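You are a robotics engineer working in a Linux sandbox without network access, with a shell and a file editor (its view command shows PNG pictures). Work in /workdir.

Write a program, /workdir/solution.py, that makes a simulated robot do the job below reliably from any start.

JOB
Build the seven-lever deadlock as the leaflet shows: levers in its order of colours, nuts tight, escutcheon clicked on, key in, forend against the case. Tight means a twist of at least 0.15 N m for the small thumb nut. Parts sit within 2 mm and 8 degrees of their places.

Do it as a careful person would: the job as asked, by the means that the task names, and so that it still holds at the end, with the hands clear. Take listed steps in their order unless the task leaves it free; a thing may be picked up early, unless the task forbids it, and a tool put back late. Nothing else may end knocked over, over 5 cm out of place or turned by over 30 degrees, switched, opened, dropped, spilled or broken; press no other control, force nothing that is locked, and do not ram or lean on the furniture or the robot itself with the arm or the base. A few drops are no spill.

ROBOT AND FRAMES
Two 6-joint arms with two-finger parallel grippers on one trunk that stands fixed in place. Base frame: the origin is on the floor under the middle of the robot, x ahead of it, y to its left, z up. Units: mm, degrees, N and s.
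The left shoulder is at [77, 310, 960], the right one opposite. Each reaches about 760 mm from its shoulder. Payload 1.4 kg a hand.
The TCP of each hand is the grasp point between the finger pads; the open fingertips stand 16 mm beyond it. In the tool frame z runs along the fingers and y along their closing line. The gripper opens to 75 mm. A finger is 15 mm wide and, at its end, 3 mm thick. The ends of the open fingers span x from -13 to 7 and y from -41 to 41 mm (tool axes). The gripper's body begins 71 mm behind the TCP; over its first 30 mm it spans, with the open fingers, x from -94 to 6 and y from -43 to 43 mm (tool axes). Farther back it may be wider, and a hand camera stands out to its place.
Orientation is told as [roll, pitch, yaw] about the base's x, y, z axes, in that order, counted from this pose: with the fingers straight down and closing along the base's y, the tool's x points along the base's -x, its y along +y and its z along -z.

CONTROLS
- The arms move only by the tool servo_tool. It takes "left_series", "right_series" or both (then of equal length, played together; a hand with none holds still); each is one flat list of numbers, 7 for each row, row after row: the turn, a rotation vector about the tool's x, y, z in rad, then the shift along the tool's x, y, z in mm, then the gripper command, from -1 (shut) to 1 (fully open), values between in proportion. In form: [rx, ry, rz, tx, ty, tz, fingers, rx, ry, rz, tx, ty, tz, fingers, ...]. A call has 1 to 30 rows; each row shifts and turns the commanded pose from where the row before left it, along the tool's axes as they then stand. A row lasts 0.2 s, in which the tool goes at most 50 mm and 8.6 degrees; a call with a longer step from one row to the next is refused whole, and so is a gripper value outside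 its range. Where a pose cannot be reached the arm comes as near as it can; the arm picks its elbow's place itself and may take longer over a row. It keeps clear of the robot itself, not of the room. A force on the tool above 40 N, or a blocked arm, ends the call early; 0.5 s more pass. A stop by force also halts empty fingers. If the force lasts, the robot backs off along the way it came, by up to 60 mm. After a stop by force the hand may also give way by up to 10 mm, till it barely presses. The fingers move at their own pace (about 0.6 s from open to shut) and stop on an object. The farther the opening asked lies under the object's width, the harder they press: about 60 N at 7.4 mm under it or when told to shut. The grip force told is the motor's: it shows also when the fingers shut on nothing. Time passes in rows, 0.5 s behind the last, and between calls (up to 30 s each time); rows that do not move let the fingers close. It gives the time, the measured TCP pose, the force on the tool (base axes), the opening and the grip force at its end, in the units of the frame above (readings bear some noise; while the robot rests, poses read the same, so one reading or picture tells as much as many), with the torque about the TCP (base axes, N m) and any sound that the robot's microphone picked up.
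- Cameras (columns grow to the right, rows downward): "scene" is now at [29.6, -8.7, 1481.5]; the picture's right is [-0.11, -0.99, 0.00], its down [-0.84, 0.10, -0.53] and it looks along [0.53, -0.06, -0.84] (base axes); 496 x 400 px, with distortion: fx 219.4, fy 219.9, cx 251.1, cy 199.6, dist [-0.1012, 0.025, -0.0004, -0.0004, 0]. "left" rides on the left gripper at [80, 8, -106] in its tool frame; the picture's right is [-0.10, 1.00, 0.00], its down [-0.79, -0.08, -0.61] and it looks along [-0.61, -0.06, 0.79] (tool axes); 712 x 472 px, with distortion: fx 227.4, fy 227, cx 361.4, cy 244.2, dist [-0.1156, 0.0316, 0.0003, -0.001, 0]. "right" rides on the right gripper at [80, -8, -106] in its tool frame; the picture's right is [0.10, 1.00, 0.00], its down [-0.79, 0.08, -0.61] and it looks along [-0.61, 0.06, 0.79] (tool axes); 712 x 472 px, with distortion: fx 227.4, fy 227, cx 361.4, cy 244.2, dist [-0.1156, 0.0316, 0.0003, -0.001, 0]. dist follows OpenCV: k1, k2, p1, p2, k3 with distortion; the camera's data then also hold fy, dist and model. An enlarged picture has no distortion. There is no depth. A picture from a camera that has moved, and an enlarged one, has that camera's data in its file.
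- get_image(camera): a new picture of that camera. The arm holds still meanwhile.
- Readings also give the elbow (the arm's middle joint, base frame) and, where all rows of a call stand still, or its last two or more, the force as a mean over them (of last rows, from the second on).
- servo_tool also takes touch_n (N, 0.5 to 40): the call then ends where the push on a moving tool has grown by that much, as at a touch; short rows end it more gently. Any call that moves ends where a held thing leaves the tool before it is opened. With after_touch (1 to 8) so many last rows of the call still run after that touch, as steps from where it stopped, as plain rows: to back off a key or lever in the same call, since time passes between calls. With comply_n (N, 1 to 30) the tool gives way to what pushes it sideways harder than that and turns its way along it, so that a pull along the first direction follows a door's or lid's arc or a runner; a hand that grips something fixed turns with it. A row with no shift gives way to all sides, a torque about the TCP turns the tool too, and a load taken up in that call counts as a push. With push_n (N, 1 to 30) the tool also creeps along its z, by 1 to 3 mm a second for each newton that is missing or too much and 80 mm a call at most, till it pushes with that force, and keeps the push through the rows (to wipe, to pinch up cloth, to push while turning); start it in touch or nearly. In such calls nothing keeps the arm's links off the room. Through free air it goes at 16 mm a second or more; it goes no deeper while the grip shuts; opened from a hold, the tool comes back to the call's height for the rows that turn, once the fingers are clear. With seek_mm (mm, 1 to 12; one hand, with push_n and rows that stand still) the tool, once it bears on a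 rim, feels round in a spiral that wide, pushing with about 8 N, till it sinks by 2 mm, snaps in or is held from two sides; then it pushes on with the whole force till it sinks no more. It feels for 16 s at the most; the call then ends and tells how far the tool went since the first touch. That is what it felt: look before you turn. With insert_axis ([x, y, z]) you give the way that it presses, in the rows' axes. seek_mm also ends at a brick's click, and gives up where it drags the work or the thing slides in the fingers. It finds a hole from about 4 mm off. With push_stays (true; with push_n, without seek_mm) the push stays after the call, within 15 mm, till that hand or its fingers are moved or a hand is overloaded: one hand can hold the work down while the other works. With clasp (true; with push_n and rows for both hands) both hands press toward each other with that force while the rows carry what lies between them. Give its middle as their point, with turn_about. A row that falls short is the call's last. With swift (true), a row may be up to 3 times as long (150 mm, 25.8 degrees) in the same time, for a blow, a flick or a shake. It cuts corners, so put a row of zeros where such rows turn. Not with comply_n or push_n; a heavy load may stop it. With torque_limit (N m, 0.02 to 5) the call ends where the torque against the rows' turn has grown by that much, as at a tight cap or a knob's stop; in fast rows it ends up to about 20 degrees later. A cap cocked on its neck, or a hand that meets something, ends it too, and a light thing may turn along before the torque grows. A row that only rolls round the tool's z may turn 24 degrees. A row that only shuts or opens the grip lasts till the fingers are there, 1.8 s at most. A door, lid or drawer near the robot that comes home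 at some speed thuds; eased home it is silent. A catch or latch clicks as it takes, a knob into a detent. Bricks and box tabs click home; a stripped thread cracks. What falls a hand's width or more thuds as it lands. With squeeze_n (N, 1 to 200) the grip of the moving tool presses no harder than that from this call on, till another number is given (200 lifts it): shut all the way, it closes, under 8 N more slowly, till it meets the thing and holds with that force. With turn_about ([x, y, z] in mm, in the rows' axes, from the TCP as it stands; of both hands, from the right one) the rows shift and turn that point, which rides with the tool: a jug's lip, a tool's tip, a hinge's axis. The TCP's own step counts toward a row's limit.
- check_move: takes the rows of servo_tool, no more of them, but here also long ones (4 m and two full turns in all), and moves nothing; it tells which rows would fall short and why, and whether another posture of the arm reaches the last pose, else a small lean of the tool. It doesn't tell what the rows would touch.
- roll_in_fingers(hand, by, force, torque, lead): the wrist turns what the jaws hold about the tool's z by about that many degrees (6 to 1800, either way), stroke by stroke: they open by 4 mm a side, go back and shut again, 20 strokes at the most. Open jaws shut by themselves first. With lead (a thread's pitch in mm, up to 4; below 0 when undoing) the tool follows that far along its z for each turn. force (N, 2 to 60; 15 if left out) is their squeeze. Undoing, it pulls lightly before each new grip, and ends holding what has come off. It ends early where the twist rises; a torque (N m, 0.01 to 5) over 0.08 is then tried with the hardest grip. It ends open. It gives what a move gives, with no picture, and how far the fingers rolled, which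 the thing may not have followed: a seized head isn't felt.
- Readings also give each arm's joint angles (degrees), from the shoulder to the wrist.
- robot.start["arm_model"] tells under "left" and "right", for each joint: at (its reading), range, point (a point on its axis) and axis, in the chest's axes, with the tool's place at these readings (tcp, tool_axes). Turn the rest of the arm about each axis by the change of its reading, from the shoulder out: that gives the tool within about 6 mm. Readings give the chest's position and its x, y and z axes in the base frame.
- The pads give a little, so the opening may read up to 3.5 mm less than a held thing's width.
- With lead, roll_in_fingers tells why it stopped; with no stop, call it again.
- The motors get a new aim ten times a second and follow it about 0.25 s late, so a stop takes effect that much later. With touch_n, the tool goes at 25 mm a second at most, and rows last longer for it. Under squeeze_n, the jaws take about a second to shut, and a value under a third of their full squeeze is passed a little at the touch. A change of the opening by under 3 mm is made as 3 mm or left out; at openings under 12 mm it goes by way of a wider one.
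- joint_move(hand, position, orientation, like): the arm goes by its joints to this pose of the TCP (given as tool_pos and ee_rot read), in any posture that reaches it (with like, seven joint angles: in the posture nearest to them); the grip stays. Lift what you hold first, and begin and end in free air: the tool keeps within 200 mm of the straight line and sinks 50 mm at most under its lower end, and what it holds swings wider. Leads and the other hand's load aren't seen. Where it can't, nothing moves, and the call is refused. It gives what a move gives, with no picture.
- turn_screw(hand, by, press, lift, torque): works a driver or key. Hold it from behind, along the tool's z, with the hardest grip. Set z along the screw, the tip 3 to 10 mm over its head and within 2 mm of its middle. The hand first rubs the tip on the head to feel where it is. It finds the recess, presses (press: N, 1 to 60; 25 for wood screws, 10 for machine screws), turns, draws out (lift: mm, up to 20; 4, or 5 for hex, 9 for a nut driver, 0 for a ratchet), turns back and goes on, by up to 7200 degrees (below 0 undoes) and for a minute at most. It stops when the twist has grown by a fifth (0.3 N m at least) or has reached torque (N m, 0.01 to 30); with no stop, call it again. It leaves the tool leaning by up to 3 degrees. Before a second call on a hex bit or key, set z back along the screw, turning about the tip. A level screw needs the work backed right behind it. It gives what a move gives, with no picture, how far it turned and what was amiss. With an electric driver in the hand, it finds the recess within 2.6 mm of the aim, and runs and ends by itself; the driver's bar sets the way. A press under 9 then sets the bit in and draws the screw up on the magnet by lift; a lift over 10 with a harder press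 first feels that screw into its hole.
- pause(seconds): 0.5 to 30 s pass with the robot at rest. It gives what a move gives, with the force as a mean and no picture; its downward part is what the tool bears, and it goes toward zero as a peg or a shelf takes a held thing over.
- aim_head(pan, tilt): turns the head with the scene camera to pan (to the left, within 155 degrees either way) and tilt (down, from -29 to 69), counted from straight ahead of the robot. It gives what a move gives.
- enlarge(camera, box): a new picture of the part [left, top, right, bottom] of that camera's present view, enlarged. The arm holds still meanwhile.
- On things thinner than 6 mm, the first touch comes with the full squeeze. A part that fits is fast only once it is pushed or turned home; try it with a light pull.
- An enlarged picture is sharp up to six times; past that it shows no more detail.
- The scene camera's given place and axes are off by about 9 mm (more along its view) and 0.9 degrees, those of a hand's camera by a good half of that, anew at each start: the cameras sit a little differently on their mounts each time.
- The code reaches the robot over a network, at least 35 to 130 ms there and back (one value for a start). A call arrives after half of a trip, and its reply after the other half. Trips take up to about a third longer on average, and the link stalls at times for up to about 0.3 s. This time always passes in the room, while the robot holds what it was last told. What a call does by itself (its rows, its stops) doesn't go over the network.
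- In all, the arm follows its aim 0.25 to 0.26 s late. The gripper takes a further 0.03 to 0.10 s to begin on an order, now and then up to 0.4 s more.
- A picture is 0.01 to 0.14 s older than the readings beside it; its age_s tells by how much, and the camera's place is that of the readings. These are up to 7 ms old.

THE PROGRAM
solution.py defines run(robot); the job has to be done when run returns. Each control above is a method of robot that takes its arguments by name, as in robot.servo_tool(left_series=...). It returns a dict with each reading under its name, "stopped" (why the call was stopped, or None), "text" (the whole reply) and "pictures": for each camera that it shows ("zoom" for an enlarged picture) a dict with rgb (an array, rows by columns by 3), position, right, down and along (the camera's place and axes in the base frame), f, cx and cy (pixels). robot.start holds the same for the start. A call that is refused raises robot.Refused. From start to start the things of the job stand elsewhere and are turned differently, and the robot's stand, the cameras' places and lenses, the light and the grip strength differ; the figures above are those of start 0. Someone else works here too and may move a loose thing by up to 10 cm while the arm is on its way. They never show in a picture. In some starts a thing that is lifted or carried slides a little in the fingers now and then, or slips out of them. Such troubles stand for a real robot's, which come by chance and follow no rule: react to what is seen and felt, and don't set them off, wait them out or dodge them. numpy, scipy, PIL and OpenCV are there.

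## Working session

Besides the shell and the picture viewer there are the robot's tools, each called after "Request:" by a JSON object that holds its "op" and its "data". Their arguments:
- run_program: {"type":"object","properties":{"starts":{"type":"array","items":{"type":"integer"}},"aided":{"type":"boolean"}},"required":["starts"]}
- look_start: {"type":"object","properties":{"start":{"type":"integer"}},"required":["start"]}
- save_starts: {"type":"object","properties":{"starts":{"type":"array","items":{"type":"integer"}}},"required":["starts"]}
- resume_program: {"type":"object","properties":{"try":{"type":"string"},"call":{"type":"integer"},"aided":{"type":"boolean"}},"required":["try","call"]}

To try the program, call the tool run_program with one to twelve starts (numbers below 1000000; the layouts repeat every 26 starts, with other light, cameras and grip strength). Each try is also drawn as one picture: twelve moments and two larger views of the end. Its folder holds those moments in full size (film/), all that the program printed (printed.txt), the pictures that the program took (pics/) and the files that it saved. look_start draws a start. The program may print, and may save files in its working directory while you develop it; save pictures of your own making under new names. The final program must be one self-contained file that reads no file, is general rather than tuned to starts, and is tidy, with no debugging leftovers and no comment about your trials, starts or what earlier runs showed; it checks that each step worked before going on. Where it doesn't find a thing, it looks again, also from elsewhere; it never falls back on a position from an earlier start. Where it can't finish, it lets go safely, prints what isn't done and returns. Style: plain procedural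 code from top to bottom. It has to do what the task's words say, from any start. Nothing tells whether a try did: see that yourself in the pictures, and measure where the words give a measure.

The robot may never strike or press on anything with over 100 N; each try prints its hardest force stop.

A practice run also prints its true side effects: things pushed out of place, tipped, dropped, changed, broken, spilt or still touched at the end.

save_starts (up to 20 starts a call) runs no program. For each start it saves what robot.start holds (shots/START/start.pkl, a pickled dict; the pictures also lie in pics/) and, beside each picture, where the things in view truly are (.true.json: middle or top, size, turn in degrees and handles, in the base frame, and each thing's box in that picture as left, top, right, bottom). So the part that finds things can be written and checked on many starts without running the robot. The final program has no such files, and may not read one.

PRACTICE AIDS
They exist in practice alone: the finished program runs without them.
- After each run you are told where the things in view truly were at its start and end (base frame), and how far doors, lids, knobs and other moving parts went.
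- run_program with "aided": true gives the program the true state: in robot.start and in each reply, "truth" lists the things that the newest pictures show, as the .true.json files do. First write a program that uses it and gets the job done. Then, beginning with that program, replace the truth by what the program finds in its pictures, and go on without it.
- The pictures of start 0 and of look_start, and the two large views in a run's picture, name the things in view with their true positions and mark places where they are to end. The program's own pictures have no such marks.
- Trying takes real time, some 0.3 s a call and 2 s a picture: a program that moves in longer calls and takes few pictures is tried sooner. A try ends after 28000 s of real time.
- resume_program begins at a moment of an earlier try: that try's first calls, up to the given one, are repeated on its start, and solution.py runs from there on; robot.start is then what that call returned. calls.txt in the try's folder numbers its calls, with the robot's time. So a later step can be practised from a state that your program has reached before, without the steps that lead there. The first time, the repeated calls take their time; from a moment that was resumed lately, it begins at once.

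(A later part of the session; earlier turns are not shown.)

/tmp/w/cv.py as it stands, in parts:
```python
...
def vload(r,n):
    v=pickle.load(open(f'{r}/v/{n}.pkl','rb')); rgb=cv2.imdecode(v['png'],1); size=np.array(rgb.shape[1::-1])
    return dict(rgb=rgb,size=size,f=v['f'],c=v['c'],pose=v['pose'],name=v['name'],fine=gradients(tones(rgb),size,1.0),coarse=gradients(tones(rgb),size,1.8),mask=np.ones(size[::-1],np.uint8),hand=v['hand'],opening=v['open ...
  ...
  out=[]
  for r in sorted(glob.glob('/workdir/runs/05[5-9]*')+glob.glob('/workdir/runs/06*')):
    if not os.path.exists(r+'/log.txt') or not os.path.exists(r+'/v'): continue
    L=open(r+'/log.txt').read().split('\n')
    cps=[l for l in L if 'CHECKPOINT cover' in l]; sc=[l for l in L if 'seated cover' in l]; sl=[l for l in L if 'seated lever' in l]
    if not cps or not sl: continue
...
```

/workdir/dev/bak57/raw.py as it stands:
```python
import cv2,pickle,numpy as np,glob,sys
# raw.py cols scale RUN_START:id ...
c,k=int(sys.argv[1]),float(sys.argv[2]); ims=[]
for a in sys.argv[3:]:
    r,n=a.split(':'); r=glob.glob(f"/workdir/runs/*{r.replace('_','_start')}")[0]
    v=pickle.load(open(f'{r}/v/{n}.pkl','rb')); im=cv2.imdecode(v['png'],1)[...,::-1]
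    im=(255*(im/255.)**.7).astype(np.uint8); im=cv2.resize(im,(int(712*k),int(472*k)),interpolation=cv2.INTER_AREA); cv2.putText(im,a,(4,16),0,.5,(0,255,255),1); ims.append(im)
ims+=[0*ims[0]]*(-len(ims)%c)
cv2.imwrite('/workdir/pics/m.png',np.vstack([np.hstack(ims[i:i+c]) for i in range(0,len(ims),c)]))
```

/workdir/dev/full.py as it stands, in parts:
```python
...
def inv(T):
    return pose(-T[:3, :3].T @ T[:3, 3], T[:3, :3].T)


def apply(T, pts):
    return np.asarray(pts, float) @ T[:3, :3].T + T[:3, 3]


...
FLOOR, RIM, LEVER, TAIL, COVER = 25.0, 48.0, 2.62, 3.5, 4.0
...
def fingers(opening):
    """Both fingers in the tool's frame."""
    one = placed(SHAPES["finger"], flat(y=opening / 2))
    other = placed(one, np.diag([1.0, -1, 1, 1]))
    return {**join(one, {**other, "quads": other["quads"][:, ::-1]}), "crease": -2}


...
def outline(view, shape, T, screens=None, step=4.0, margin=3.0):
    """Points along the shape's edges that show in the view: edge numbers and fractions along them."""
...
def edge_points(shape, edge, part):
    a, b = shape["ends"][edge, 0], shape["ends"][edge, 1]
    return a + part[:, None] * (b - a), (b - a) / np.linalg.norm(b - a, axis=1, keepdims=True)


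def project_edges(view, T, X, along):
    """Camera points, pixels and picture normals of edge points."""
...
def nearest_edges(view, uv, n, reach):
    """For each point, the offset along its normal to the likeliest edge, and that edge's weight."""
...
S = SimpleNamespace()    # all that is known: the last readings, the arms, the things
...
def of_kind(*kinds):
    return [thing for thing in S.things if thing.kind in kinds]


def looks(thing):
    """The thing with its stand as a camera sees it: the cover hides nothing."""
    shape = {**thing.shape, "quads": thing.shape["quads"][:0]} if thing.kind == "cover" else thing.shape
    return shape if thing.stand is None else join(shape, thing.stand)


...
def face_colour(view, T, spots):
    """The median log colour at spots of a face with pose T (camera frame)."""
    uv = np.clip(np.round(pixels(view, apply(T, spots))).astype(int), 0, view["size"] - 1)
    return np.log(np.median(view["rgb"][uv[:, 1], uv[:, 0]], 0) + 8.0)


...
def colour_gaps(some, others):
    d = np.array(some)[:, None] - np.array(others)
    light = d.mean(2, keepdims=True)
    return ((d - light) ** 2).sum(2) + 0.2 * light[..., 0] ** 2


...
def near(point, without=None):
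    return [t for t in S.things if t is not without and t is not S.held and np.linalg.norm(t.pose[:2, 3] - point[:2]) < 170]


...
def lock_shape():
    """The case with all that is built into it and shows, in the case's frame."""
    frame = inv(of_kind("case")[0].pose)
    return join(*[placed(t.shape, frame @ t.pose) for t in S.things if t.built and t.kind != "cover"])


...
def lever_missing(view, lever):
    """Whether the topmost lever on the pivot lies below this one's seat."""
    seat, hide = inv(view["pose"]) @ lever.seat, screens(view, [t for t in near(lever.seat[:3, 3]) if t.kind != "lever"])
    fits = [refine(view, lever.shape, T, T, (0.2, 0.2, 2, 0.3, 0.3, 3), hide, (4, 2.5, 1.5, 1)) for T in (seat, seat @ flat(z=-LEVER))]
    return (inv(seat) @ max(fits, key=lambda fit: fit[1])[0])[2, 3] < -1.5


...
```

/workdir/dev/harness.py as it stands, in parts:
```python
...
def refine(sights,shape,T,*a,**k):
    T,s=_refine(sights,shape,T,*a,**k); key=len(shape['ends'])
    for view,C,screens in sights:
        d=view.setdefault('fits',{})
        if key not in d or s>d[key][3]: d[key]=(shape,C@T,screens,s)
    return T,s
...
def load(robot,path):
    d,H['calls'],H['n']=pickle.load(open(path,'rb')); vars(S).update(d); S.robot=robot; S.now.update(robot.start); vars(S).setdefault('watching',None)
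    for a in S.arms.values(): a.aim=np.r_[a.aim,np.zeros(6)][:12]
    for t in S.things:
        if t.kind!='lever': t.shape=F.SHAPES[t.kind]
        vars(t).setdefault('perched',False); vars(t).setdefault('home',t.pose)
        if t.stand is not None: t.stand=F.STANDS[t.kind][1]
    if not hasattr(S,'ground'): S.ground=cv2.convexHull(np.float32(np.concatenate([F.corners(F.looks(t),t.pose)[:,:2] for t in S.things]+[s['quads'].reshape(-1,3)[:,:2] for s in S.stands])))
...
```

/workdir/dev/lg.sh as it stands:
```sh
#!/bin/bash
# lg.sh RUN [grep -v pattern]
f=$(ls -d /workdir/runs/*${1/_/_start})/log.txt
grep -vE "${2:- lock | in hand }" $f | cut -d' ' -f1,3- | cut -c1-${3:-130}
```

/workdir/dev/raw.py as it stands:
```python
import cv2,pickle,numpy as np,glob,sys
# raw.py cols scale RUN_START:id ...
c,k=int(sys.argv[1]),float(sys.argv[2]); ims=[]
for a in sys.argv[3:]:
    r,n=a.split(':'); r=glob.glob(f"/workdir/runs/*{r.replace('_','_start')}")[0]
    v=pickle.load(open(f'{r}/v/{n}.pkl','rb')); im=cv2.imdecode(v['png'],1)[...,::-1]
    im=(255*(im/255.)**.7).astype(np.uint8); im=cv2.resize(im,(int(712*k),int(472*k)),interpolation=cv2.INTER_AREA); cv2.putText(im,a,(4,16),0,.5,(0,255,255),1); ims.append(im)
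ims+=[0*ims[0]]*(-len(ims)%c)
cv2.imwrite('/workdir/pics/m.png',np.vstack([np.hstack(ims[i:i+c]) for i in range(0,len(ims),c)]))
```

View /workdir/pics/m1.png

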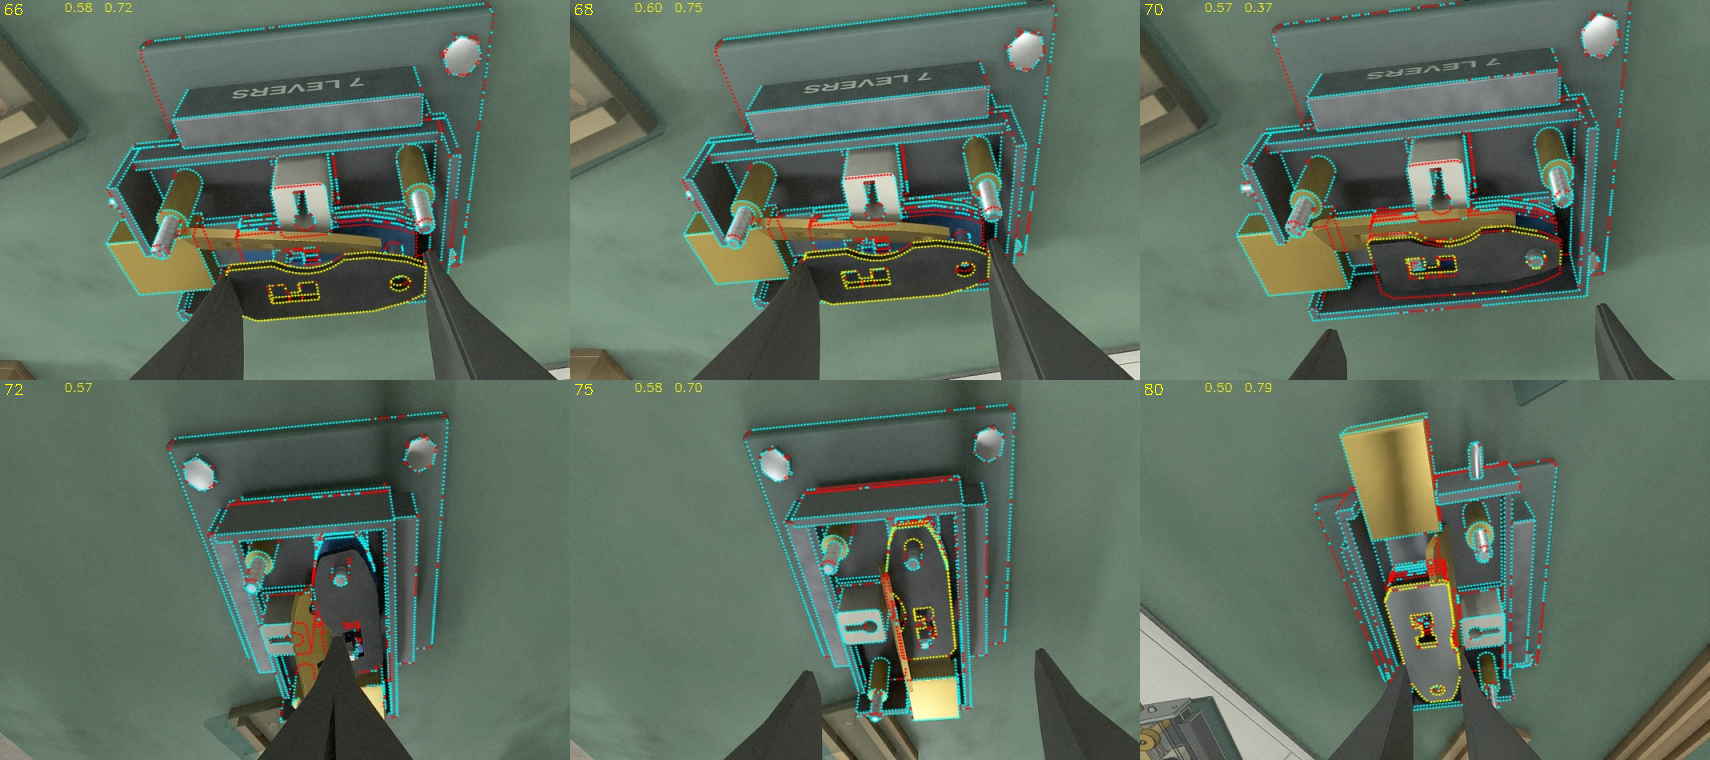

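View /workdir/pics/m.png

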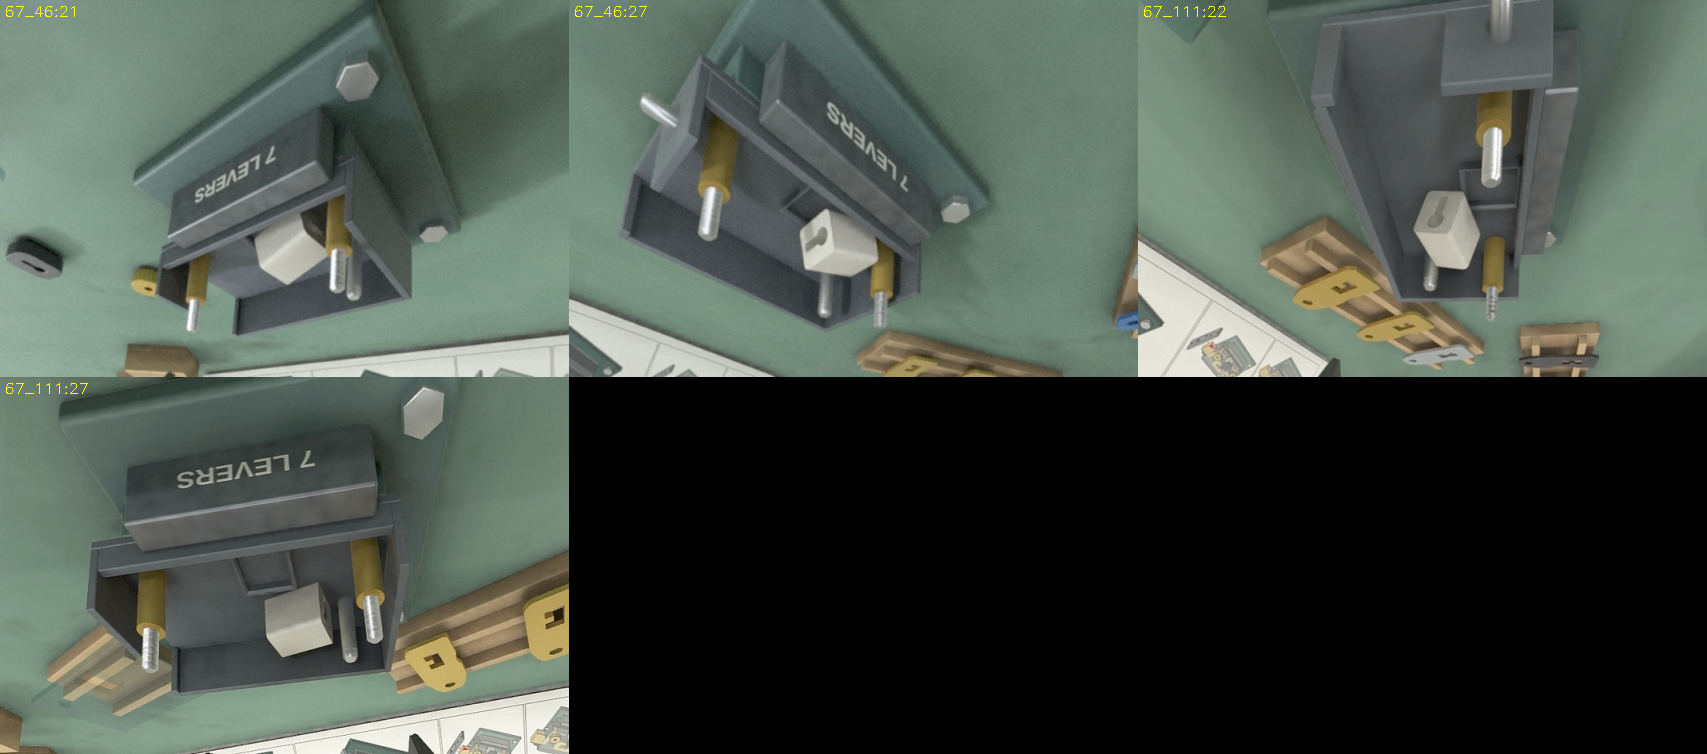

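```bash
cd /workdir/dev; ./lg.sh 67_115 'lock|peck|sink|in hand|bearings|lying' 330 | tail -24 | grep -v '^ '; echo; ./lg.sh 67_48 'lock|peck|sink|in hand|lying|CHECK|confirm' 170 | awk '$1>=345' | grep -v '^ '; echo;  ./lg.sh 67_111 'lock|peck|sink|in hand|lying|CHECK|confirm|bear' 170 | awk '$1>=95' | grep -v '^ '; cat act.py
```

```text
462 v106 SLIPPED nut [380.0 -205.3 768.8|-0.3 1.3 -23.6]
465 v106 CHECKPOINT lost nut real 1942
486 v109 confirm nut [251.3 -362.5 749.1|22.6 -72.1 -139.2] ((0.62 2.15 [246.0 -353.2 753.8|-176.0 30.4 1.5]) (0.62 2.15 [246.0 -353.2 753.9|-175.9 30.2 1.6]))
486 v109 found again nut [246.0 -353.2 762.3|-176.0 30.4 1.5] True
486 v109 plan nut right [0.0 -0.4 -5.6|0.0 -0.0 90.0] 2.24 inf 38.50 [300.0 -120.0 751.0|23.5 -178.5 -0.0]
487 v109 ! servo_tool None right hand out of reach, approached as far as the arm can: row 26 (row 26: the arm would meet the robot's body; short by 1.0 mm and 6.0 degrees)
490 v109 ! servo_tool None right hand out of reach, approached as far as the arm can: row 5 (row 5: the arm would meet the robot's body; short by 3.0 mm and 4.0 degrees)
493 v109 ! servo_tool None right hand out of reach, approached as far as the arm can: row 6 (row 6: the arm would meet the robot's body; short by 5.0 mm and 4.0 degrees)
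Traceback recent call last):
full.Stuck: right arm is stopped on its way

347 v98 DROP cover 0.59 [364.4 -108.1 816.4|-0.3 -0.1 -100.0]
349 v98 SLIPPED cover [365.4 -108.0 816.7|-0.4 -0.1 -99.9]
354 v99 bearings 0.64 [0.5 1.0 0.3|0.0 0.2 0.4]
357 v100 bearings 0.66 [0.4 -0.3 -1.1|-0.5 0.6 -0.1]
357 v100 found again cover [388.5 -54.6 794.6|-117.3 -115.0 22.3] True
357 v100 nudge cover right [387.4 -60.4 807.2|0.0 180.0 0.0] [ -0. -35.   0.]
359 v101 bearings 0.64 [-0.6 1.0 0.3|-0.4 0.0 0.2]
359 v101 locate cover (0.43) [4.1 10.2 2.1|-3.1 0.8 0.1]
369 v102 bearings 0.70 [0.4 1.4 0.3|0.0 0.3 0.3]
372 v103 bearings 0.67 [0.2 -0.4 -0.9|-0.8 0.4 -0.1]
372 v103 found again cover [385.1 -44.9 801.4|-118.2 -117.9 15.3] True
372 v103 plan cover right [-30.4 0.0 -12.6|-54.1 0.0 -171.7] 6.42 inf 75 [329.0 -331.7 788.5|-39.6 68.5 50.6]
375 v104 bearings 0.67 [1.4 0.0 0.2|0.0 0.4 -0.0]
375 v104 locate cover (0.20) [2.4 -0.8 0.5|0.4 0.2 -0.4]
376 v105 bearings 0.67 [-0.0 -0.0 0.0|0.0 0.5 -0.0]
376 v105 locate cover (0.24) [-15.8 -6.1 -7.0|-1.0 1.2 -0.2]
378 v106 bearings 0.65 [-0.8 0.2 -0.1|-0.5 0.3 0.0]
381 v107 bearings 0.70 [0.3 1.5 0.2|-0.0 0.5 0.2]
381 v107 found again cover [388.4 -56.9 792.3|-5.2 -4.1 -90.3] True
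381 v107 plan cover right [-0.4 0.0 14.5|180.0 -0.0 0.0] 0.14 0.60 75 None
383 v108 bearings 0.65 [1.1 -1.3 1.0|-0.2 0.1 -0.1]
383 v108 locate cover (0.35) [0.7 6.2 -4.0|0.5 3.7 -0.1]
384 v109 bearings 0.65 [-0.0 0.0 0.1|-0.2 0.1 -0.1]
384 v109 locate cover (0.40) [1.9 -1.4 0.4|1.2 -0.4 -1.1]
387 v109 at grip [0.4 0.6 0.6|-0.1 0.3 -0.1]
388 v109 gripped 0.00 58
390 v109 plan cover left [-1.3 0.0 15.1|0.0 170.0 0.0] 0.54 0.47 75 None
393 v110 bearings 0.64 [-1.1 -1.9 0.6|-0.3 0.3 -0.2]
393 v110 locate cover (0.33) [-4.1 -0.4 0.2|-3.2 -2.2 -0.1]
394 v111 bearings 0.64 [0.1 -0.1 0.4|-0.3 0.2 -0.2]
394 v111 locate cover (0.41) [-15.6 -3.7 4.4|-1.1 2.9 0.4]
394 v111 plan cover left [-1.3 0.0 15.1|0.0 170.0 0.0] 0.50 0.47 75 None
396 v112 bearings 0.63 [1.0 -0.0 0.3|-0.2 0.3 -0.1]
396 v112 locate cover (0.40) [8.1 -0.9 0.6|0.0 3.3 0.4]
396 v112 plan cover left [-1.3 0.0 15.1|0.0 170.0 0.0] 0.49 0.47 75 None
398 v113 bearings 0.66 [-0.7 -1.2 0.4|-0.1 0.2 -0.3]
398 v113 locate cover (0.45) [-7.9 -0.2 0.3|0.1 -0.9 -0.0]
398 v113 plan cover left [-1.3 0.0 15.1|0.0 170.0 0.0] 0.47 0.47 75 None
400 v114 bearings 0.63 [0.7 -0.2 0.8|-0.1 0.2 -0.2]
400 v114 locate cover (0.45) [-2.5 -0.3 -0.1|1.1 -0.1 0.1]
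402 v114 at grip [-0.4 -0.4 -0.3|-0.3 -0.2 0.3]
403 v114 gripped 0.00 58
408 v115 bearings 0.67 [0.0 0.3 0.4|-0.4 -0.1 -0.3]
411 v116 bearings 0.63 [-0.7 -1.9 0.0|-0.4 0.3 -0.4]
411 v116 found again cover [388.3 -57.7 783.9|2.5 0.8 -90.4] True
411 v116 plan cover left [-17.5 0.0 15.3|0.0 163.0 0.0] 1.91 0.59 75 None
413 v117 bearings 0.63 [-0.5 -1.4 0.1|-0.2 0.3 -0.3]
413 v117 locate cover (0.44) [-4.0 -3.5 2.0|-1.2 0.1 -0.3]
413 v117 plan cover left [-1.3 0.0 17.2|0.0 170.0 0.0] 2.43 0.00 75 None
415 v118 bearings 0.66 [-0.7 -1.4 1.3|-0.0 0.1 -0.3]
415 v118 locate cover (0.49) [-5.6 -0.3 0.4|-1.0 -2.9 -0.3]
415 v118 plan cover left [-1.3 0.0 15.1|0.0 170.0 0.0] 0.63 0.47 75 None
417 v119 bearings 0.64 [0.9 -0.1 1.2|-0.0 0.1 -0.1]
417 v119 locate cover (0.39) [7.3 7.7 -0.2|2.2 0.9 0.0]
417 v119 plan cover left [-1.3 0.0 15.1|0.0 170.0 0.0] 0.64 0.47 75 None
419 v120 bearings 0.67 [-0.3 -1.0 0.1|-0.1 0.2 -0.2]
419 v120 locate cover (0.39) [-1.4 -5.5 1.3|-0.3 0.8 0.4]
419 v120 plan cover left [-1.3 0.0 15.1|0.0 170.0 0.0] 0.58 0.47 75 None
421 v121 bearings 0.65 [-1.1 -0.4 -0.3|0.2 0.3 -0.4]
421 v121 locate cover (0.41) [-1.5 -0.6 0.0|-1.0 -0.6 -0.2]
423 v121 at grip [-0.0 0.7 -0.2|-0.2 0.1 -0.0]
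424 v121 gripped 0.00 58
426 v121 plan cover right [-0.4 0.0 14.5|180.0 -0.0 0.0] 0.03 0.60 75 None
429 v122 bearings 0.64 [0.3 1.3 0.3|-0.1 0.1 0.2]
429 v122 locate cover (0.37) [2.2 0.4 -0.5|-0.2 2.7 0.5]
430 v123 bearings 0.64 [0.0 0.0 -0.1|-0.1 0.1 0.2]
430 v123 locate cover (0.38) [2.3 0.4 -0.4|0.4 2.1 0.5]
433 v123 at grip [0.2 0.3 -0.8|-0.2 0.2 -0.1]
434 v123 gripped 0.00 58
439 v124 bearings 0.64 [0.4 -0.1 -1.2|-0.5 0.5 -0.1]
442 v125 bearings 0.64 [-0.6 0.2 0.6|-0.2 0.3 0.2]
445 v126 bearings 0.62 [-0.1 -0.2 -1.0|-0.3 0.4 -0.0]
445 v126 found again cover [383.8 -58.3 801.9|-121.8 -119.3 16.7] True
445 v126 plan cover right [-30.4 0.0 -12.6|-54.1 0.0 -171.7] 5.99 inf 75 [329.0 -331.7 788.5|-39.6 68.5 50.6]
448 v127 bearings 0.65 [1.7 0.3 -0.2|0.2 0.5 -0.1]
448 v127 locate cover (0.20) [-9.3 -10.5 -0.9|-2.1 1.8 3.1]
449 v128 bearings 0.64 [-0.0 -0.1 0.0|0.1 0.5 -0.1]
449 v128 locate cover (0.23) [-25.1 -17.2 -0.0|-2.7 -1.0 7.0]
451 v129 bearings 0.66 [-0.6 -0.0 0.6|-0.3 -0.2 0.2]
453 v130 bearings 0.66 [-0.4 -0.2 -0.9|-0.4 0.7 -0.1]
453 v130 found again cover [387.3 -58.5 797.9|114.4 -117.2 -17.6] True
453 v130 plan cover right [29.5 1.8 -12.9|6.0 -30.6 21.5] 14.65 inf 75 [328.8 -331.5 795.2|-79.5 -59.9 -120.9]
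456 v131 bearings 0.65 [1.6 0.5 -0.5|0.0 0.4 -0.0]
456 v131 locate cover (0.24) [-7.4 7.8 -0.7|-1.3 -1.4 -2.3]
457 v132 bearings 0.64 [0.0 0.0 0.0|0.1 0.4 -0.0]
457 v132 locate cover (0.29) [-17.2 9.2 -7.5|-3.2 -1.9 -3.6]
459 v133 bearings 0.60 [0.5 1.1 0.3|-0.0 0.6 0.2]
461 v134 bearings 0.61 [-0.3 -1.3 0.7|-0.4 0.2 -0.1]
461 v134 found again cover [384.6 -56.2 789.0|126.1 124.7 4.1] True
461 v134 plan cover right [-29.5 -1.8 -12.9|-42.4 -8.2 -152.8] 7.85 inf 75 [329.2 -361.8 795.2|-55.2 56.2 37.9]
463 v135 bearings 0.65 [2.8 0.6 -0.5|0.0 0.5 -0.0]
463 v135 locate cover (0.47) [5.9 -0.6 -3.5|0.0 0.2 -0.0]
465 v136 bearings 0.65 [-0.1 -0.1 0.8|-0.4 0.1 0.2]
467 v137 bearings 0.65 [0.5 -1.0 0.3|-0.7 0.3 -0.1]
467 v137 found again cover [386.2 -56.5 786.9|5.1 -5.5 -90.5] True
467 v137 plan cover right [-0.4 0.0 14.5|180.0 -0.0 0.0] 1.41 0.60 75 None
469 v138 bearings 0.65 [1.2 1.4 0.6|-0.2 -0.0 0.4]
469 v138 locate cover (0.48) [-2.1 1.2 -3.1|-1.1 -4.2 -0.2]
469 v138 plan cover right [3.7 -0.0 15.2|-176.1 0.0 37.4] 2.30 0.80 75 None
471 v139 bearings 0.63 [2.1 0.8 0.0|-0.1 0.3 -0.1]
471 v139 locate cover (0.38) [2.2 -3.2 0.6|-2.5 0.1 -0.3]
474 v139 at grip [-0.9 -1.1 0.8|-0.1 -0.2 0.0]
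475 v139 gripped 48.00 58
479 v140 bearings 0.63 [-0.3 -0.1 0.9|-0.3 -0.1 0.2]
481 v141 bearings 0.63 [0.0 -0.0 -1.0|-0.4 0.6 0.0]
481 v141 found again cover [387.1 -58.4 799.9|-117.9 -115.5 22.6] True
481 v141 plan cover right [-29.7 -1.0 -12.9|-45.0 -4.7 -162.2] 9.17 inf 75 [329.4 -331.9 793.1|-53.6 59.6 50.4]
484 v142 bearings 0.57 [1.6 0.2 -0.1|-0.0 0.6 0.2]
484 v142 locate cover (0.21) [0.9 -8.8 -1.9|-0.9 1.5 6.5]
485 v143 bearings 0.57 [0.0 -0.0 -0.0|-0.1 0.6 0.2]
485 v143 locate cover (0.24) [7.6 -9.3 -7.9|-0.2 2.4 6.0]
488 v144 bearings 0.66 [-0.5 0.9 -1.3|-0.7 0.5 0.2]
491 v145 bearings 0.59 [0.8 1.0 0.4|0.1 0.3 0.2]
491 v145 found again cover [387.0 -53.8 797.1|-114.4 -114.8 21.2] True
491 v145 nudge cover right [386.1 -59.6 809.5|0.0 180.0 0.0] [ -0. -35.   0.]
493 v146 bearings 0.62 [0.8 -0.8 0.3|-0.2 -0.2 -0.0]
493 v146 locate cover (0.43) [4.1 9.2 1.8|-5.2 -0.2 0.1]
503 v147 bearings 0.60 [1.9 0.1 0.6|-0.1 1.0 0.2]
506 v148 bearings 0.61 [0.0 -0.2 -1.0|0.0 0.6 -0.0]
506 v148 found again cover [386.8 -42.4 803.7|-114.6 -114.1 21.1] True
506 v148 plan cover right [-30.4 0.0 -12.6|-54.1 0.0 -171.7] 7.68 inf 75 [329.0 -331.7 788.5|-39.6 68.5 50.6]
509 v149 bearings 0.56 [1.3 -0.0 1.2|-0.1 0.8 0.2]
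509 v149 locate cover (0.20) [-2.8 -0.8 -0.1|0.2 0.7 -0.5]
510 v150 bearings 0.56 [0.0 -0.0 0.0|-0.1 0.9 0.2]
510 v150 locate cover (0.23) [-17.6 -17.4 -8.2|-0.4 0.9 -0.4]
512 v151 bearings 0.66 [0.0 -0.1 0.6|-0.3 0.2 0.3]
515 v152 bearings 0.63 [0.4 -0.3 -1.4|-0.6 0.5 -0.1]
515 v152 found again cover [386.2 -54.5 791.5|13.1 14.0 88.3] True
515 v152 nudge cover right [387.2 -60.2 807.5|0.0 180.0 0.0] [ -0. -35.   0.]
517 v153 bearings 0.61 [0.0 1.1 0.6|-0.1 -0.3 0.4]
517 v153 locate cover (0.36) [-1.8 7.2 -0.9|-6.1 -1.0 1.0]
518 v154 bearings 0.61 [0.1 -0.1 -0.0|-0.1 -0.2 0.4]
518 v154 locate cover (0.55) [1.8 3.3 -7.9|1.9 3.1 -1.5]
526 v155 bearings 0.65 [0.5 -0.1 -1.2|-0.4 0.5 -0.1]
529 v156 bearings 0.59 [0.7 0.9 0.6|0.0 -0.0 0.3]
531 v157 bearings 0.93 [1.4 -0.5 -0.7|-0.0 0.1 -0.4]
534 v158 bearings 0.62 [-0.8 0.9 -1.4|-0.6 0.5 0.2]
534 v158 found again cover [387.6 -55.9 787.4|-0.4 0.8 -90.2] True
Traceback recent call last):
full.Stuck: cover cannot be taken

95 v27 found again guide [384.6 27.7 774.2|89.2 12.6 11.5] True
95 v27 nudge guide left [387.2 16.7 795.3|0.0 180.0 0.0] [ -0. -20.   0.]
97 v28 locate guide (0.83) [-0.3 0.3 -0.8|0.6 -1.3 -0.1]
106 v30 found again guide [384.4 15.3 774.2|88.7 13.0 11.7] True
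110 v32 found again guide [384.4 15.3 774.2|88.9 13.0 11.9] True
114 v34 found again guide [384.4 15.3 774.2|88.8 13.3 11.5] True
118 v36 found again guide [384.4 15.4 774.1|89.1 12.8 12.2] True
Traceback recent call last):
full.Stuck: hand can take the guide to its place
from itertools import product
from types import SimpleNamespace
from parts import *
from see import *

# ---------------------------------------------------------------- working the robot
STIFFNESS = np.array([80.0, 80, 80, 10, 10, 10])    # N m for each radian that a joint is off its aim
FRICTION = np.array([0.14, 0.38, 0.32, 0.25, 0.18, 0.26])    # degrees by which a joint trails its aim
MOST_SAG = np.array([14.0, 14, 14, 2, 2, 2])    # mm and degrees by which the hand may be aimed beyond its goal
S = SimpleNamespace()    # all that is known: the last readings, the arms, the things


class Stuck(Exception):
    """The job cannot go on."""


class Slipped(Exception):
    """The held part has left the fingers."""


def command(control, **args):
    reply = getattr(S.robot, control)(**args)
    S.now.update(reply)
    S.clicks += "click" in reply["text"] or "snap" in reply["text"]
    return reply


def read_joints(side):
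    return inverse(side, read_pose(S.now, side))


def joints(side):
    """The arm's true joint angles."""
    return read_joints(side) + S.arms[side].offset


def hand(side):
    return forward(side, joints(side))


def camera(side):
    return hand(side) @ S.arms[side].mount


def aim_for(side, q):
    """The aim at which the arm comes to rest with the true joint angles q: joint angles as read, and a shift and turn on top of them."""
    arm = S.arms[side]
    return np.r_[np.clip(q - arm.offset, Q_LOW, Q_HIGH), arm.sag]


def aim_pose(side, aim):
    T = forward(side, aim[:6])
    return pose(T[:3, 3] + aim[6:9], rot(aim[9:]) @ T[:3, :3])


def learn_sag(side, q, gain):
    """Corrects later aims by how far the arm has come to rest from the joint angles q."""
    arm, A, B = S.arms[side], hand(side), forward(side, q)
    arm.sag = np.clip(arm.sag + gain * np.r_[B[:3, 3] - A[:3, 3], rotvec(B[:3, :3] @ A[:3, :3].T)], -MOST_SAG, MOST_SAG)


def anchor(side):
    """Sets the arm's aim afresh, near where it is."""
    arm = S.arms[side]
    arm.aim = aim_for(side, joints(side))
    T = aim_pose(side, arm.aim)
    turn = Rotation.from_matrix(T[:3, :3] @ FINGERS_DOWN).as_euler("xyz", degrees=True)
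    try:
        command("joint_move", hand=side, position=T[:3, 3].tolist(), orientation=turn.tolist(), like=S.now[side + "_joint angles"])
    except S.robot.Refused:
        arm.aim = np.r_[read_joints(side), np.zeros(6)]


def steps(side, a, b):
    """Poses from the aim a to the aim b, none farther from the last than a row can go."""
    mm, degrees = gap(aim_pose(side, a), aim_pose(side, b))
    if mm < 45 and degrees < 8 and abs(b - a)[:6].max() < 12:
        return [aim_pose(side, b)]
    return steps(side, a, (a + b) / 2) + steps(side, (a + b) / 2, b)


def send(side, aims, **options):
    """Plays aims as rows; False where the arm was stopped or fell short."""
    arm = S.arms[side]
    rows, last, C = [], arm.aim, aim_pose(side, arm.aim)
    for aim in aims:
        for T in steps(side, last, aim):
            D, C = inv(C) @ T, T
            rows.append([*np.radians(rotvec(D[:3, :3])), *D[:3, 3], arm.opening / 37.5 - 1])
        last = aim
    for k in range(0, len(rows), 30):
        reply = command("servo_tool", **{side + "_series": np.ravel(rows[k:k + 30]).tolist()}, **options)
        gone = S.held is not None and ("left the tool" in reply["text"] or reply[S.working + "_opening"] < 0.4 * S.width)
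        if gone or reply["stopped"] or "out of reach" in reply["text"]:
            arm.aim, arm.lost = np.r_[read_joints(side), np.zeros(6)], True
            if gone:
                raise Slipped
            return False
    arm.aim = last
    return True


def glide(side, goals, free=True, extra=0.0):
    """Leads the arm through true joint angles, aiming ahead of them by the joints' friction and sag, and by extra.

    False where it was stopped, or was held back on a way that should be free.
    """
    arm = S.arms[side]
    q, aims = joints(side), []
    for goal, more in zip(goals, np.broadcast_to(extra, (len(goals), 6))):
        arm.way = np.clip(arm.way + (goal - q) / 0.04, -1, 1)
        aims.append(aim_for(side, goal + arm.way * FRICTION + more))
        q = goal
    done = send(side, aims)
    if done and free:
        if gap(hand(side), forward(side, q))[0] > 18:
            arm.sag, arm.lost = np.zeros(6), True
            send(side, [aim_for(side, joints(side))] * 2)
            return False
        learn_sag(side, q, 0.45)
    return done


def eased(n):
    return 0.5 - 0.5 * np.cos(np.pi * np.arange(1, n + 1) / n)


def line(side, A, B, pace):
    """Joint angles along a straight way, about pace mm a row."""
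    mm, degrees = gap(A, B)
    return [inverse(side, blend(A, B, s)) for s in eased(int(max(mm / pace, degrees / 4)) + 2)]


def settle(side, T):
    """Brings the hand to T from close by, with a fading shake that frees the joints from their friction."""
    arm, goal = S.arms[side], inverse(side, T)
    shake = [FRICTION * (1, 1, -1, 1, 1, 1) * size * (-1) ** k for k, size in enumerate(np.linspace(2.3, 0.7, 8)) for _ in range(2)]
    arm.way = np.zeros(6)
    done = send(side, [aim_for(side, goal + step) for step in (*shake, 0)])
    if done:
        learn_sag(side, goal, 0.7)
    return done


def move(side, T, pace=8.0, within=None):
    """Moves the hand straight to T, and corrects till it is within so many mm."""
    if gap(hand(side), T)[0] > 4 or within is None:
        if not glide(side, line(side, hand(side), T, pace)):
            return False
    for _ in range(3):
        if within is None or gap(hand(side), T)[0] < within:
            break
        if not settle(side, T):
            return False
    return True


def set_jaws(side, opening, squeeze=200.0):
    arm = S.arms[side]
    arm.opening = float(np.clip(opening, 0, 75))
    send(side, [arm.aim], squeeze_n=squeeze)
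    return S.now[side + "_opening"]


def load_angles(side, force, point=None):
    """How far the joints' aims must lie beyond them for the hand to press with that force (N) at that point."""
    T = hand(side)
    moment = np.zeros(3) if point is None else np.cross(point - T[:3, 3], force)
    return np.degrees(jacobian(side, joints(side)).T @ np.r_[force, moment] / 1000 / STIFFNESS)


def lens_pixels(name, P):
    """Where points (camera frame) lie in a camera's plain picture."""
    lens = S.lenses[name]
    xy = np.clip(P[:, :2] / np.maximum(P[:, 2:], 10), -2, 2)
    r2 = (xy ** 2).sum(1, keepdims=True)
    return xy * (1 + lens["dist"][0] * r2 + lens["dist"][1] * r2 ** 2) * lens["f"] + (lens["cx"], lens["cy"])


def enlarge(name, low, high):
    """An enlarged picture that holds the pixels from low to high."""
    size = S.lenses[name]["size"]
    half = size * np.clip(((high - low) / size).max(), 1 / 6, 1) / 2
    mid = np.clip((low + high) / 2, half, size - half)
    return command("enlarge", camera=name, box=[int(v) for v in (*(mid - half), *(mid + half))])["pictures"]["zoom"]


def eye(name):
    """The true pose of a camera."""
    return S.head if name == "scene" else camera(name)


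def look(name, points):
    """An enlarged view round the points (base frame)."""
    uv = lens_pixels(name, apply(inv(eye(name)), points))
    uv = np.clip(uv, 0, S.lenses[name]["size"])
    return {**make_view(enlarge(name, uv.min(0), uv.max(0))), "pose": eye(name), "name": name}


def corners(shape, T, margin=0.0):
    points = np.concatenate([shape["quads"].reshape(-1, 3), shape["ends"].reshape(-1, 3)])
    low, high = points.min(0) - margin, points.max(0) + margin
    return apply(T, [np.where([k & 1, k & 2, k & 4], high, low) for k in range(8)])
```

```bash
cd /workdir/dev; python3 raw.py 3 0.8 67_48:99 67_48:100 67_48:107 67_48:109 67_115:109 67_111:32; tail -c 1500 /workdir/runs/067_start115/printed.txt
```

```text
Stopped: the right arm is stopped on its way. Not done: nut, nut, escutcheon, key, forend.
```

View /workdir/pics/m.png

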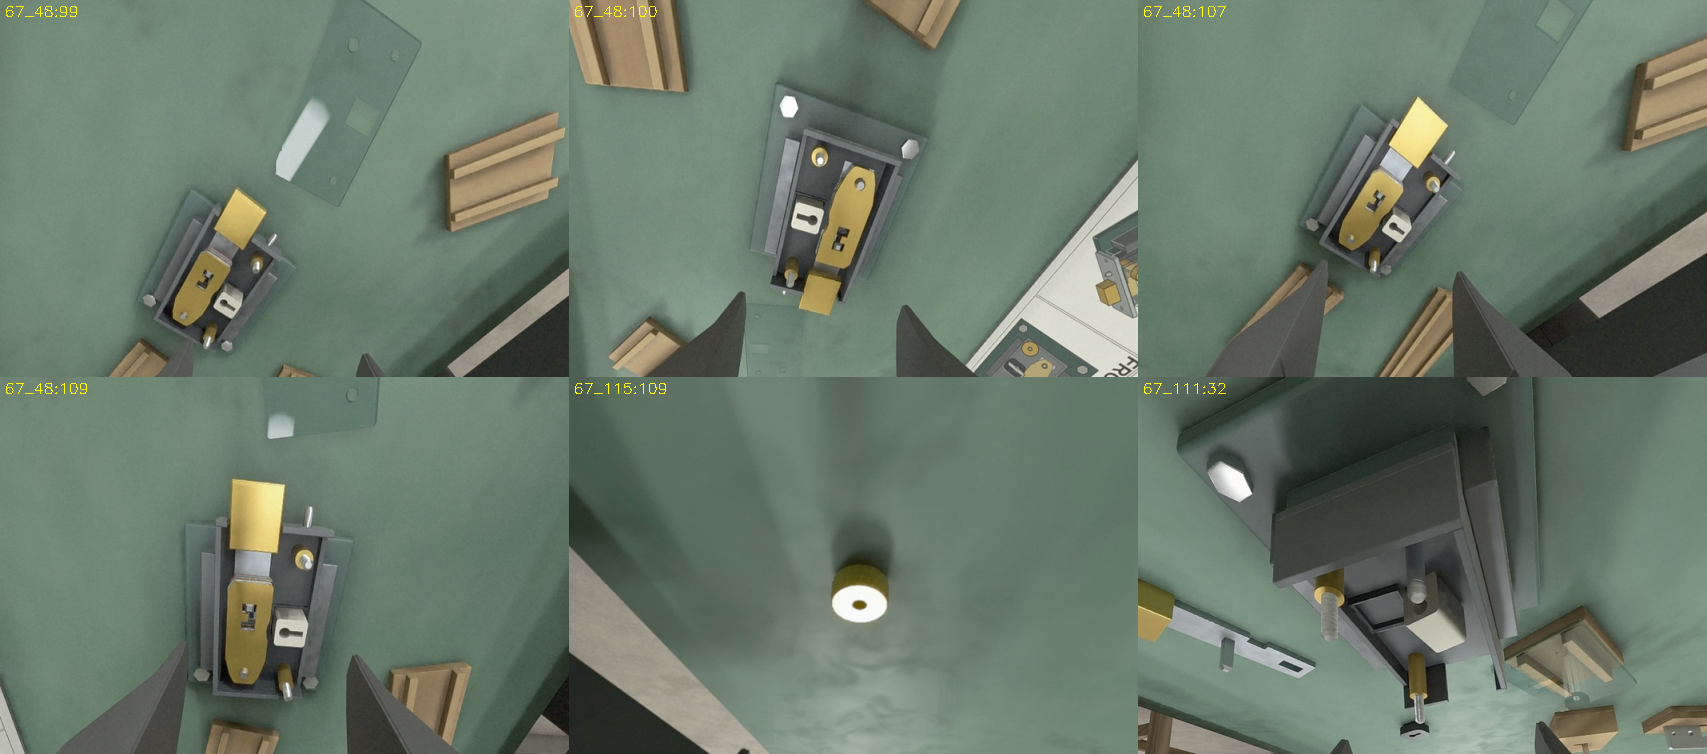

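```bash
cat > /tmp/w/lv2.py <<'E'
from cv import *
from scipy.spatial import cKDTree
def feats(v,sh,T,hide,step):
    _,uv,n=project_edges(v,T,*edge_points(sh,*outline(v,sh,T,hide,step)))
    return np.c_[uv,3*(n[:,0]**2-n[:,1]**2),6*n[:,0]*n[:,1]],uv,n
rows=[]
for r in sorted(glob.glob('/workdir/runs/05[89]*')+glob.glob('/workdir/runs/06*')):
    if not os.path.exists(r+'/log.txt') or not os.path.exists(r+'/v'): continue
    L=open(r+'/log.txt').read().split('\n')
    for i,l in enumerate(L):
        if 'CHECKPOINT lever' not in l: continue
        sl=[x for x in L[:i] if 'seated lever' in x][-1]
        try: D=pickle.load(open(f"{r}/cp_{l.split()[0]}.pkl",'rb'))[0]; v=vload(r,sl.split()[2][1:])
        except Exception as e: continue
        vars(S).update(D); lv=[t for t in S.order if t.kind=='lever']; k=sum(t.built for t in lv)-1
        C=inv(v['pose']); H_=v['pose']@inv(S.arms[v['name']].mount)
        for j in (k,k+1)[:1+(k<6)]:
            t=lv[j]; lv[k].built=j>k
            hide=apply(C,np.concatenate([apply(x.pose,looks(x)['quads']) for x in near(t.seat[:3,3],t)]+[apply(H_,fingers(v['opening'])['quads'])]))
            T0=C@t.seat
            Tf,sf=refine(v,t.shape,T0,T0,(2,2,2,1,1,1.5),hide,(4,2.5,1.5,1)); z=(inv(T0)@Tf)[2,3]
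            T,s=refine(v,t.shape,T0,T0,(.2,.2,2,.3,.3,.1),hide,(2.5,1.5,1))
            f,uv,n=feats(v,t.shape,T,hide,3); w=nearest_edges(v,uv,n,1)[1]
            own=cKDTree(feats(v,lock_shape(),C@of_kind('case')[0].pose,None,1.5)[0]).query(f)[0]>3
            spots=np.array([(x,y,LEVER) for x in (-15,-12,-8,-4,0,24) for y in (-4,0,4)])
            col=face_colour(v,T0,spots); g=colour_gaps([col],[t.colour,lv[j-1].colour])[0]
            ref=face_colour(v,C@of_kind('guide')[0].pose,np.array([(x,y,22.5) for x in(-5.5,5.5) for y in (-5,-2,2,5)]))
            rows.append(dict(run=r[-12:],j=j,there=j==k,sf=sf,z=z,s=s,own=(w[own].sum()+5*w.mean())/(own.sum()+5),n=own.sum(),g=g,col=col,ref=ref,c=t.colour,p=lv[j-1].colour,miss=lever_missing(v,t),steep=abs(T0[:3,2]@T0[:3,3])/np.linalg.norm(T0[:3,3])))
pickle.dump(rows,open('lv2.pkl','wb'))
for th in (True,False):
    R=[x for x in rows if x['there']==th]; print(th,len(R))
    for key in 'sf z s own n miss steep'.split(): print(' ',key,np.percentile([float(x[key]) for x in R],[0,1,5,25,50,75,95,99,100]).round(2).tolist())
    R=[x for x in R if x['j']]
    print('  colour says this',np.mean([x['g'][0]<x['g'][1] for x in R]))
    print('  now accepted',np.mean([x['sf']>.44 and not(x['z']<0 and x['miss']) for x in R]))
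E
cd /tmp/w; time python3 lv2.py
```

```text
True 306
  sf [0.45, 0.55, 0.62, 0.71, 0.77, 0.82, 0.86, 0.88, 0.89]
  z [-1.25, -0.31, -0.15, 0.08, 0.22, 0.38, 0.6, 0.78, 1.04]
  s [0.39, 0.4, 0.44, 0.65, 0.72, 0.78, 0.84, 0.87, 0.88]
  own [0.32, 0.36, 0.41, 0.67, 0.76, 0.84, 0.89, 0.91, 0.93]
  n [46.0, 114.0, 121.25, 145.0, 165.5, 186.0, 228.0, 246.9, 268.0]
  miss [0.0, 0.0, 0.0, 0.0, 0.0, 0.0, 0.0, 0.0, 0.0]
  steep [0.41, 0.43, 0.55, 0.68, 0.79, 0.82, 0.89, 0.91, 0.96]
  colour says this 0.9732824427480916
  now accepted 1.0
False 263
  sf [0.26, 0.29, 0.32, 0.65, 0.71, 0.76, 0.8, 0.84, 0.87]
  z [-2.38, -2.25, -2.18, -1.95, -1.77, -1.55, -0.47, -0.22, -0.01]
  s [0.16, 0.19, 0.24, 0.28, 0.31, 0.33, 0.41, 0.53, 0.57]
  own [0.03, 0.04, 0.05, 0.07, 0.09, 0.14, 0.25, 0.47, 0.58]
  n [13.0, 37.54, 114.2, 139.5, 154.0, 177.0, 212.9, 228.14, 240.0]
  miss [0.0, 0.0, 1.0, 1.0, 1.0, 1.0, 1.0, 1.0, 1.0]
  steep [0.39, 0.44, 0.55, 0.67, 0.78, 0.81, 0.89, 0.92, 0.96]
  colour says this 0.0038022813688212928
  now accepted 0.034220532319391636
real	2m3.749s
user	2m54.795s
sys	0m17.420s
```

```bash
cd /tmp/w; python3 - <<'E'
import pickle,numpy as np
R=pickle.load(open('lv2.pkl','rb'))
def p(x): print(x['run'],x['j'],x['there'],*[f"{k} {float(x[k]):.2f}" for k in 'sf z s own n miss steep'.split()],x['g'].round(2),np.exp(x['col']).round())
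for x in R:
    if x['there'] and (x['own']<.37 or x['j'] and x['g'][0]>x['g'][1] or x['z']<-.6): p(x)
print()
for x in R:
    if not x['there'] and (x['own']>.25 or not x['miss'] or x['g'][0]<x['g'][1]): p(x)
print([ (x['j'],x['there']) for x in R if '47' in x['run'][-2:]])
E
```

```text
/058_start55 5 True sf 0.87 z 0.13 s 0.86 own 0.87 n 214.00 miss 0.00 steep 0.87 [0.04 0.  ] [113. 116. 114.]
/058_start56 5 True sf 0.87 z 0.02 s 0.86 own 0.90 n 183.00 miss 0.00 steep 0.81 [0.03 0.02] [93. 96. 93.]
/059_start29 5 True sf 0.82 z -0.16 s 0.81 own 0.86 n 156.00 miss 0.00 steep 0.88 [0.02 0.01] [ 99. 107. 108.]
/062_start87 1 True sf 0.52 z 0.38 s 0.45 own 0.37 n 146.00 miss 0.00 steep 0.68 [0.06 0.6 ] [86. 91. 89.]
/062_start89 1 True sf 0.70 z 0.80 s 0.44 own 0.32 n 143.00 miss 0.00 steep 0.84 [0.14 0.52] [90. 89. 85.]
/062_start89 5 True sf 0.85 z 0.49 s 0.76 own 0.75 n 186.00 miss 0.00 steep 0.82 [0.07 0.01] [100.  98.  93.]
/062_start94 5 True sf 0.83 z 0.36 s 0.78 own 0.78 n 166.00 miss 0.00 steep 0.76 [0.03 0.  ] [84. 93. 92.]
/062_start95 0 True sf 0.61 z 0.52 s 0.39 own 0.32 n 141.00 miss 0.00 steep 0.69 [0.04 0.11] [103.  58.  31.]
/062_start95 1 True sf 0.76 z 0.59 s 0.44 own 0.36 n 134.00 miss 0.00 steep 0.69 [0.03 0.71] [92. 95. 93.]
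/062_start96 4 True sf 0.60 z -0.42 s 0.41 own 0.36 n 151.00 miss 0.00 steep 0.61 [0.   0.68] [47. 54. 58.]
067_start115 5 True sf 0.84 z 0.46 s 0.79 own 0.78 n 172.00 miss 0.00 steep 0.83 [0.05 0.  ] [80. 84. 77.]
/067_start47 3 True sf 0.56 z -1.25 s 0.47 own 0.47 n 114.00 miss 0.00 steep 0.87 [1.1  0.19] [46. 63. 74.]

/058_start38 1 False sf 0.69 z -1.46 s 0.52 own 0.58 n 94.00 miss 0.00 steep 0.80 [0.87 0.05] [97. 58. 31.]
/058_start61 3 False sf 0.68 z -1.51 s 0.33 own 0.21 n 138.00 miss 0.00 steep 0.69 [1.85 0.01] [ 42.  75. 112.]
/058_start67 4 False sf 0.67 z -1.49 s 0.53 own 0.52 n 165.00 miss 0.00 steep 0.82 [0.66 0.01] [104.  84.  36.]
/059_start70 2 False sf 0.73 z -1.60 s 0.37 own 0.28 n 141.00 miss 1.00 steep 0.77 [0.49 0.05] [109. 114. 112.]
/059_start79 2 False sf 0.70 z -1.51 s 0.38 own 0.31 n 155.00 miss 0.00 steep 0.81 [0.52 0.12] [70. 80. 80.]
/059_start79 6 False sf 0.65 z -1.28 s 0.53 own 0.45 n 83.00 miss 1.00 steep 0.95 [0.64 0.01] [135. 155. 166.]
/059_start82 4 False sf 0.72 z -1.58 s 0.37 own 0.27 n 187.00 miss 1.00 steep 0.80 [0.71 0.01] [137. 109.  46.]
/062_start89 2 False sf 0.65 z -1.20 s 0.41 own 0.33 n 147.00 miss 0.00 steep 0.83 [0.62 0.16] [84. 84. 80.]
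/062_start91 3 False sf 0.65 z -1.55 s 0.37 own 0.27 n 153.00 miss 1.00 steep 0.82 [2.41 0.01] [ 39.  76. 120.]
/062_start91 4 False sf 0.69 z -1.11 s 0.53 own 0.53 n 164.00 miss 0.00 steep 0.81 [0.53 0.01] [112.  94.  43.]
/062_start94 5 False sf 0.54 z -1.60 s 0.31 own 0.19 n 153.00 miss 0.00 steep 0.75 [0.37 0.17] [30. 34. 35.]
/062_start96 3 False sf 0.67 z -1.48 s 0.36 own 0.25 n 148.00 miss 0.00 steep 0.76 [2.27 0.  ] [ 34.  71. 119.]
065_start108 2 False sf 0.75 z -1.48 s 0.39 own 0.28 n 165.00 miss 0.00 steep 0.79 [0.52 0.01] [94. 93. 88.]
/067_start47 4 False sf 0.46 z -2.38 s 0.16 own 0.10 n 205.00 miss 1.00 steep 0.86 [0.46 1.97] [33. 64. 91.]
/067_start47 5 False sf 0.41 z -0.36 s 0.36 own 0.26 n 13.00 miss 1.00 steep 0.95 [0.25 0.06] [36. 38. 38.]
/067_start48 1 False sf 0.73 z -1.74 s 0.57 own 0.34 n 14.00 miss 1.00 steep 0.89 [0.94 0.06] [126.  67.  35.]
/067_start50 6 False sf 0.79 z -1.79 s 0.51 own 0.26 n 76.00 miss 1.00 steep 0.88 [0.63 0.  ] [103. 104. 104.]
[(0, True), (1, False), (1, True), (2, False), (2, True), (3, False), (3, True), (4, False), (4, True), (5, False)]
```

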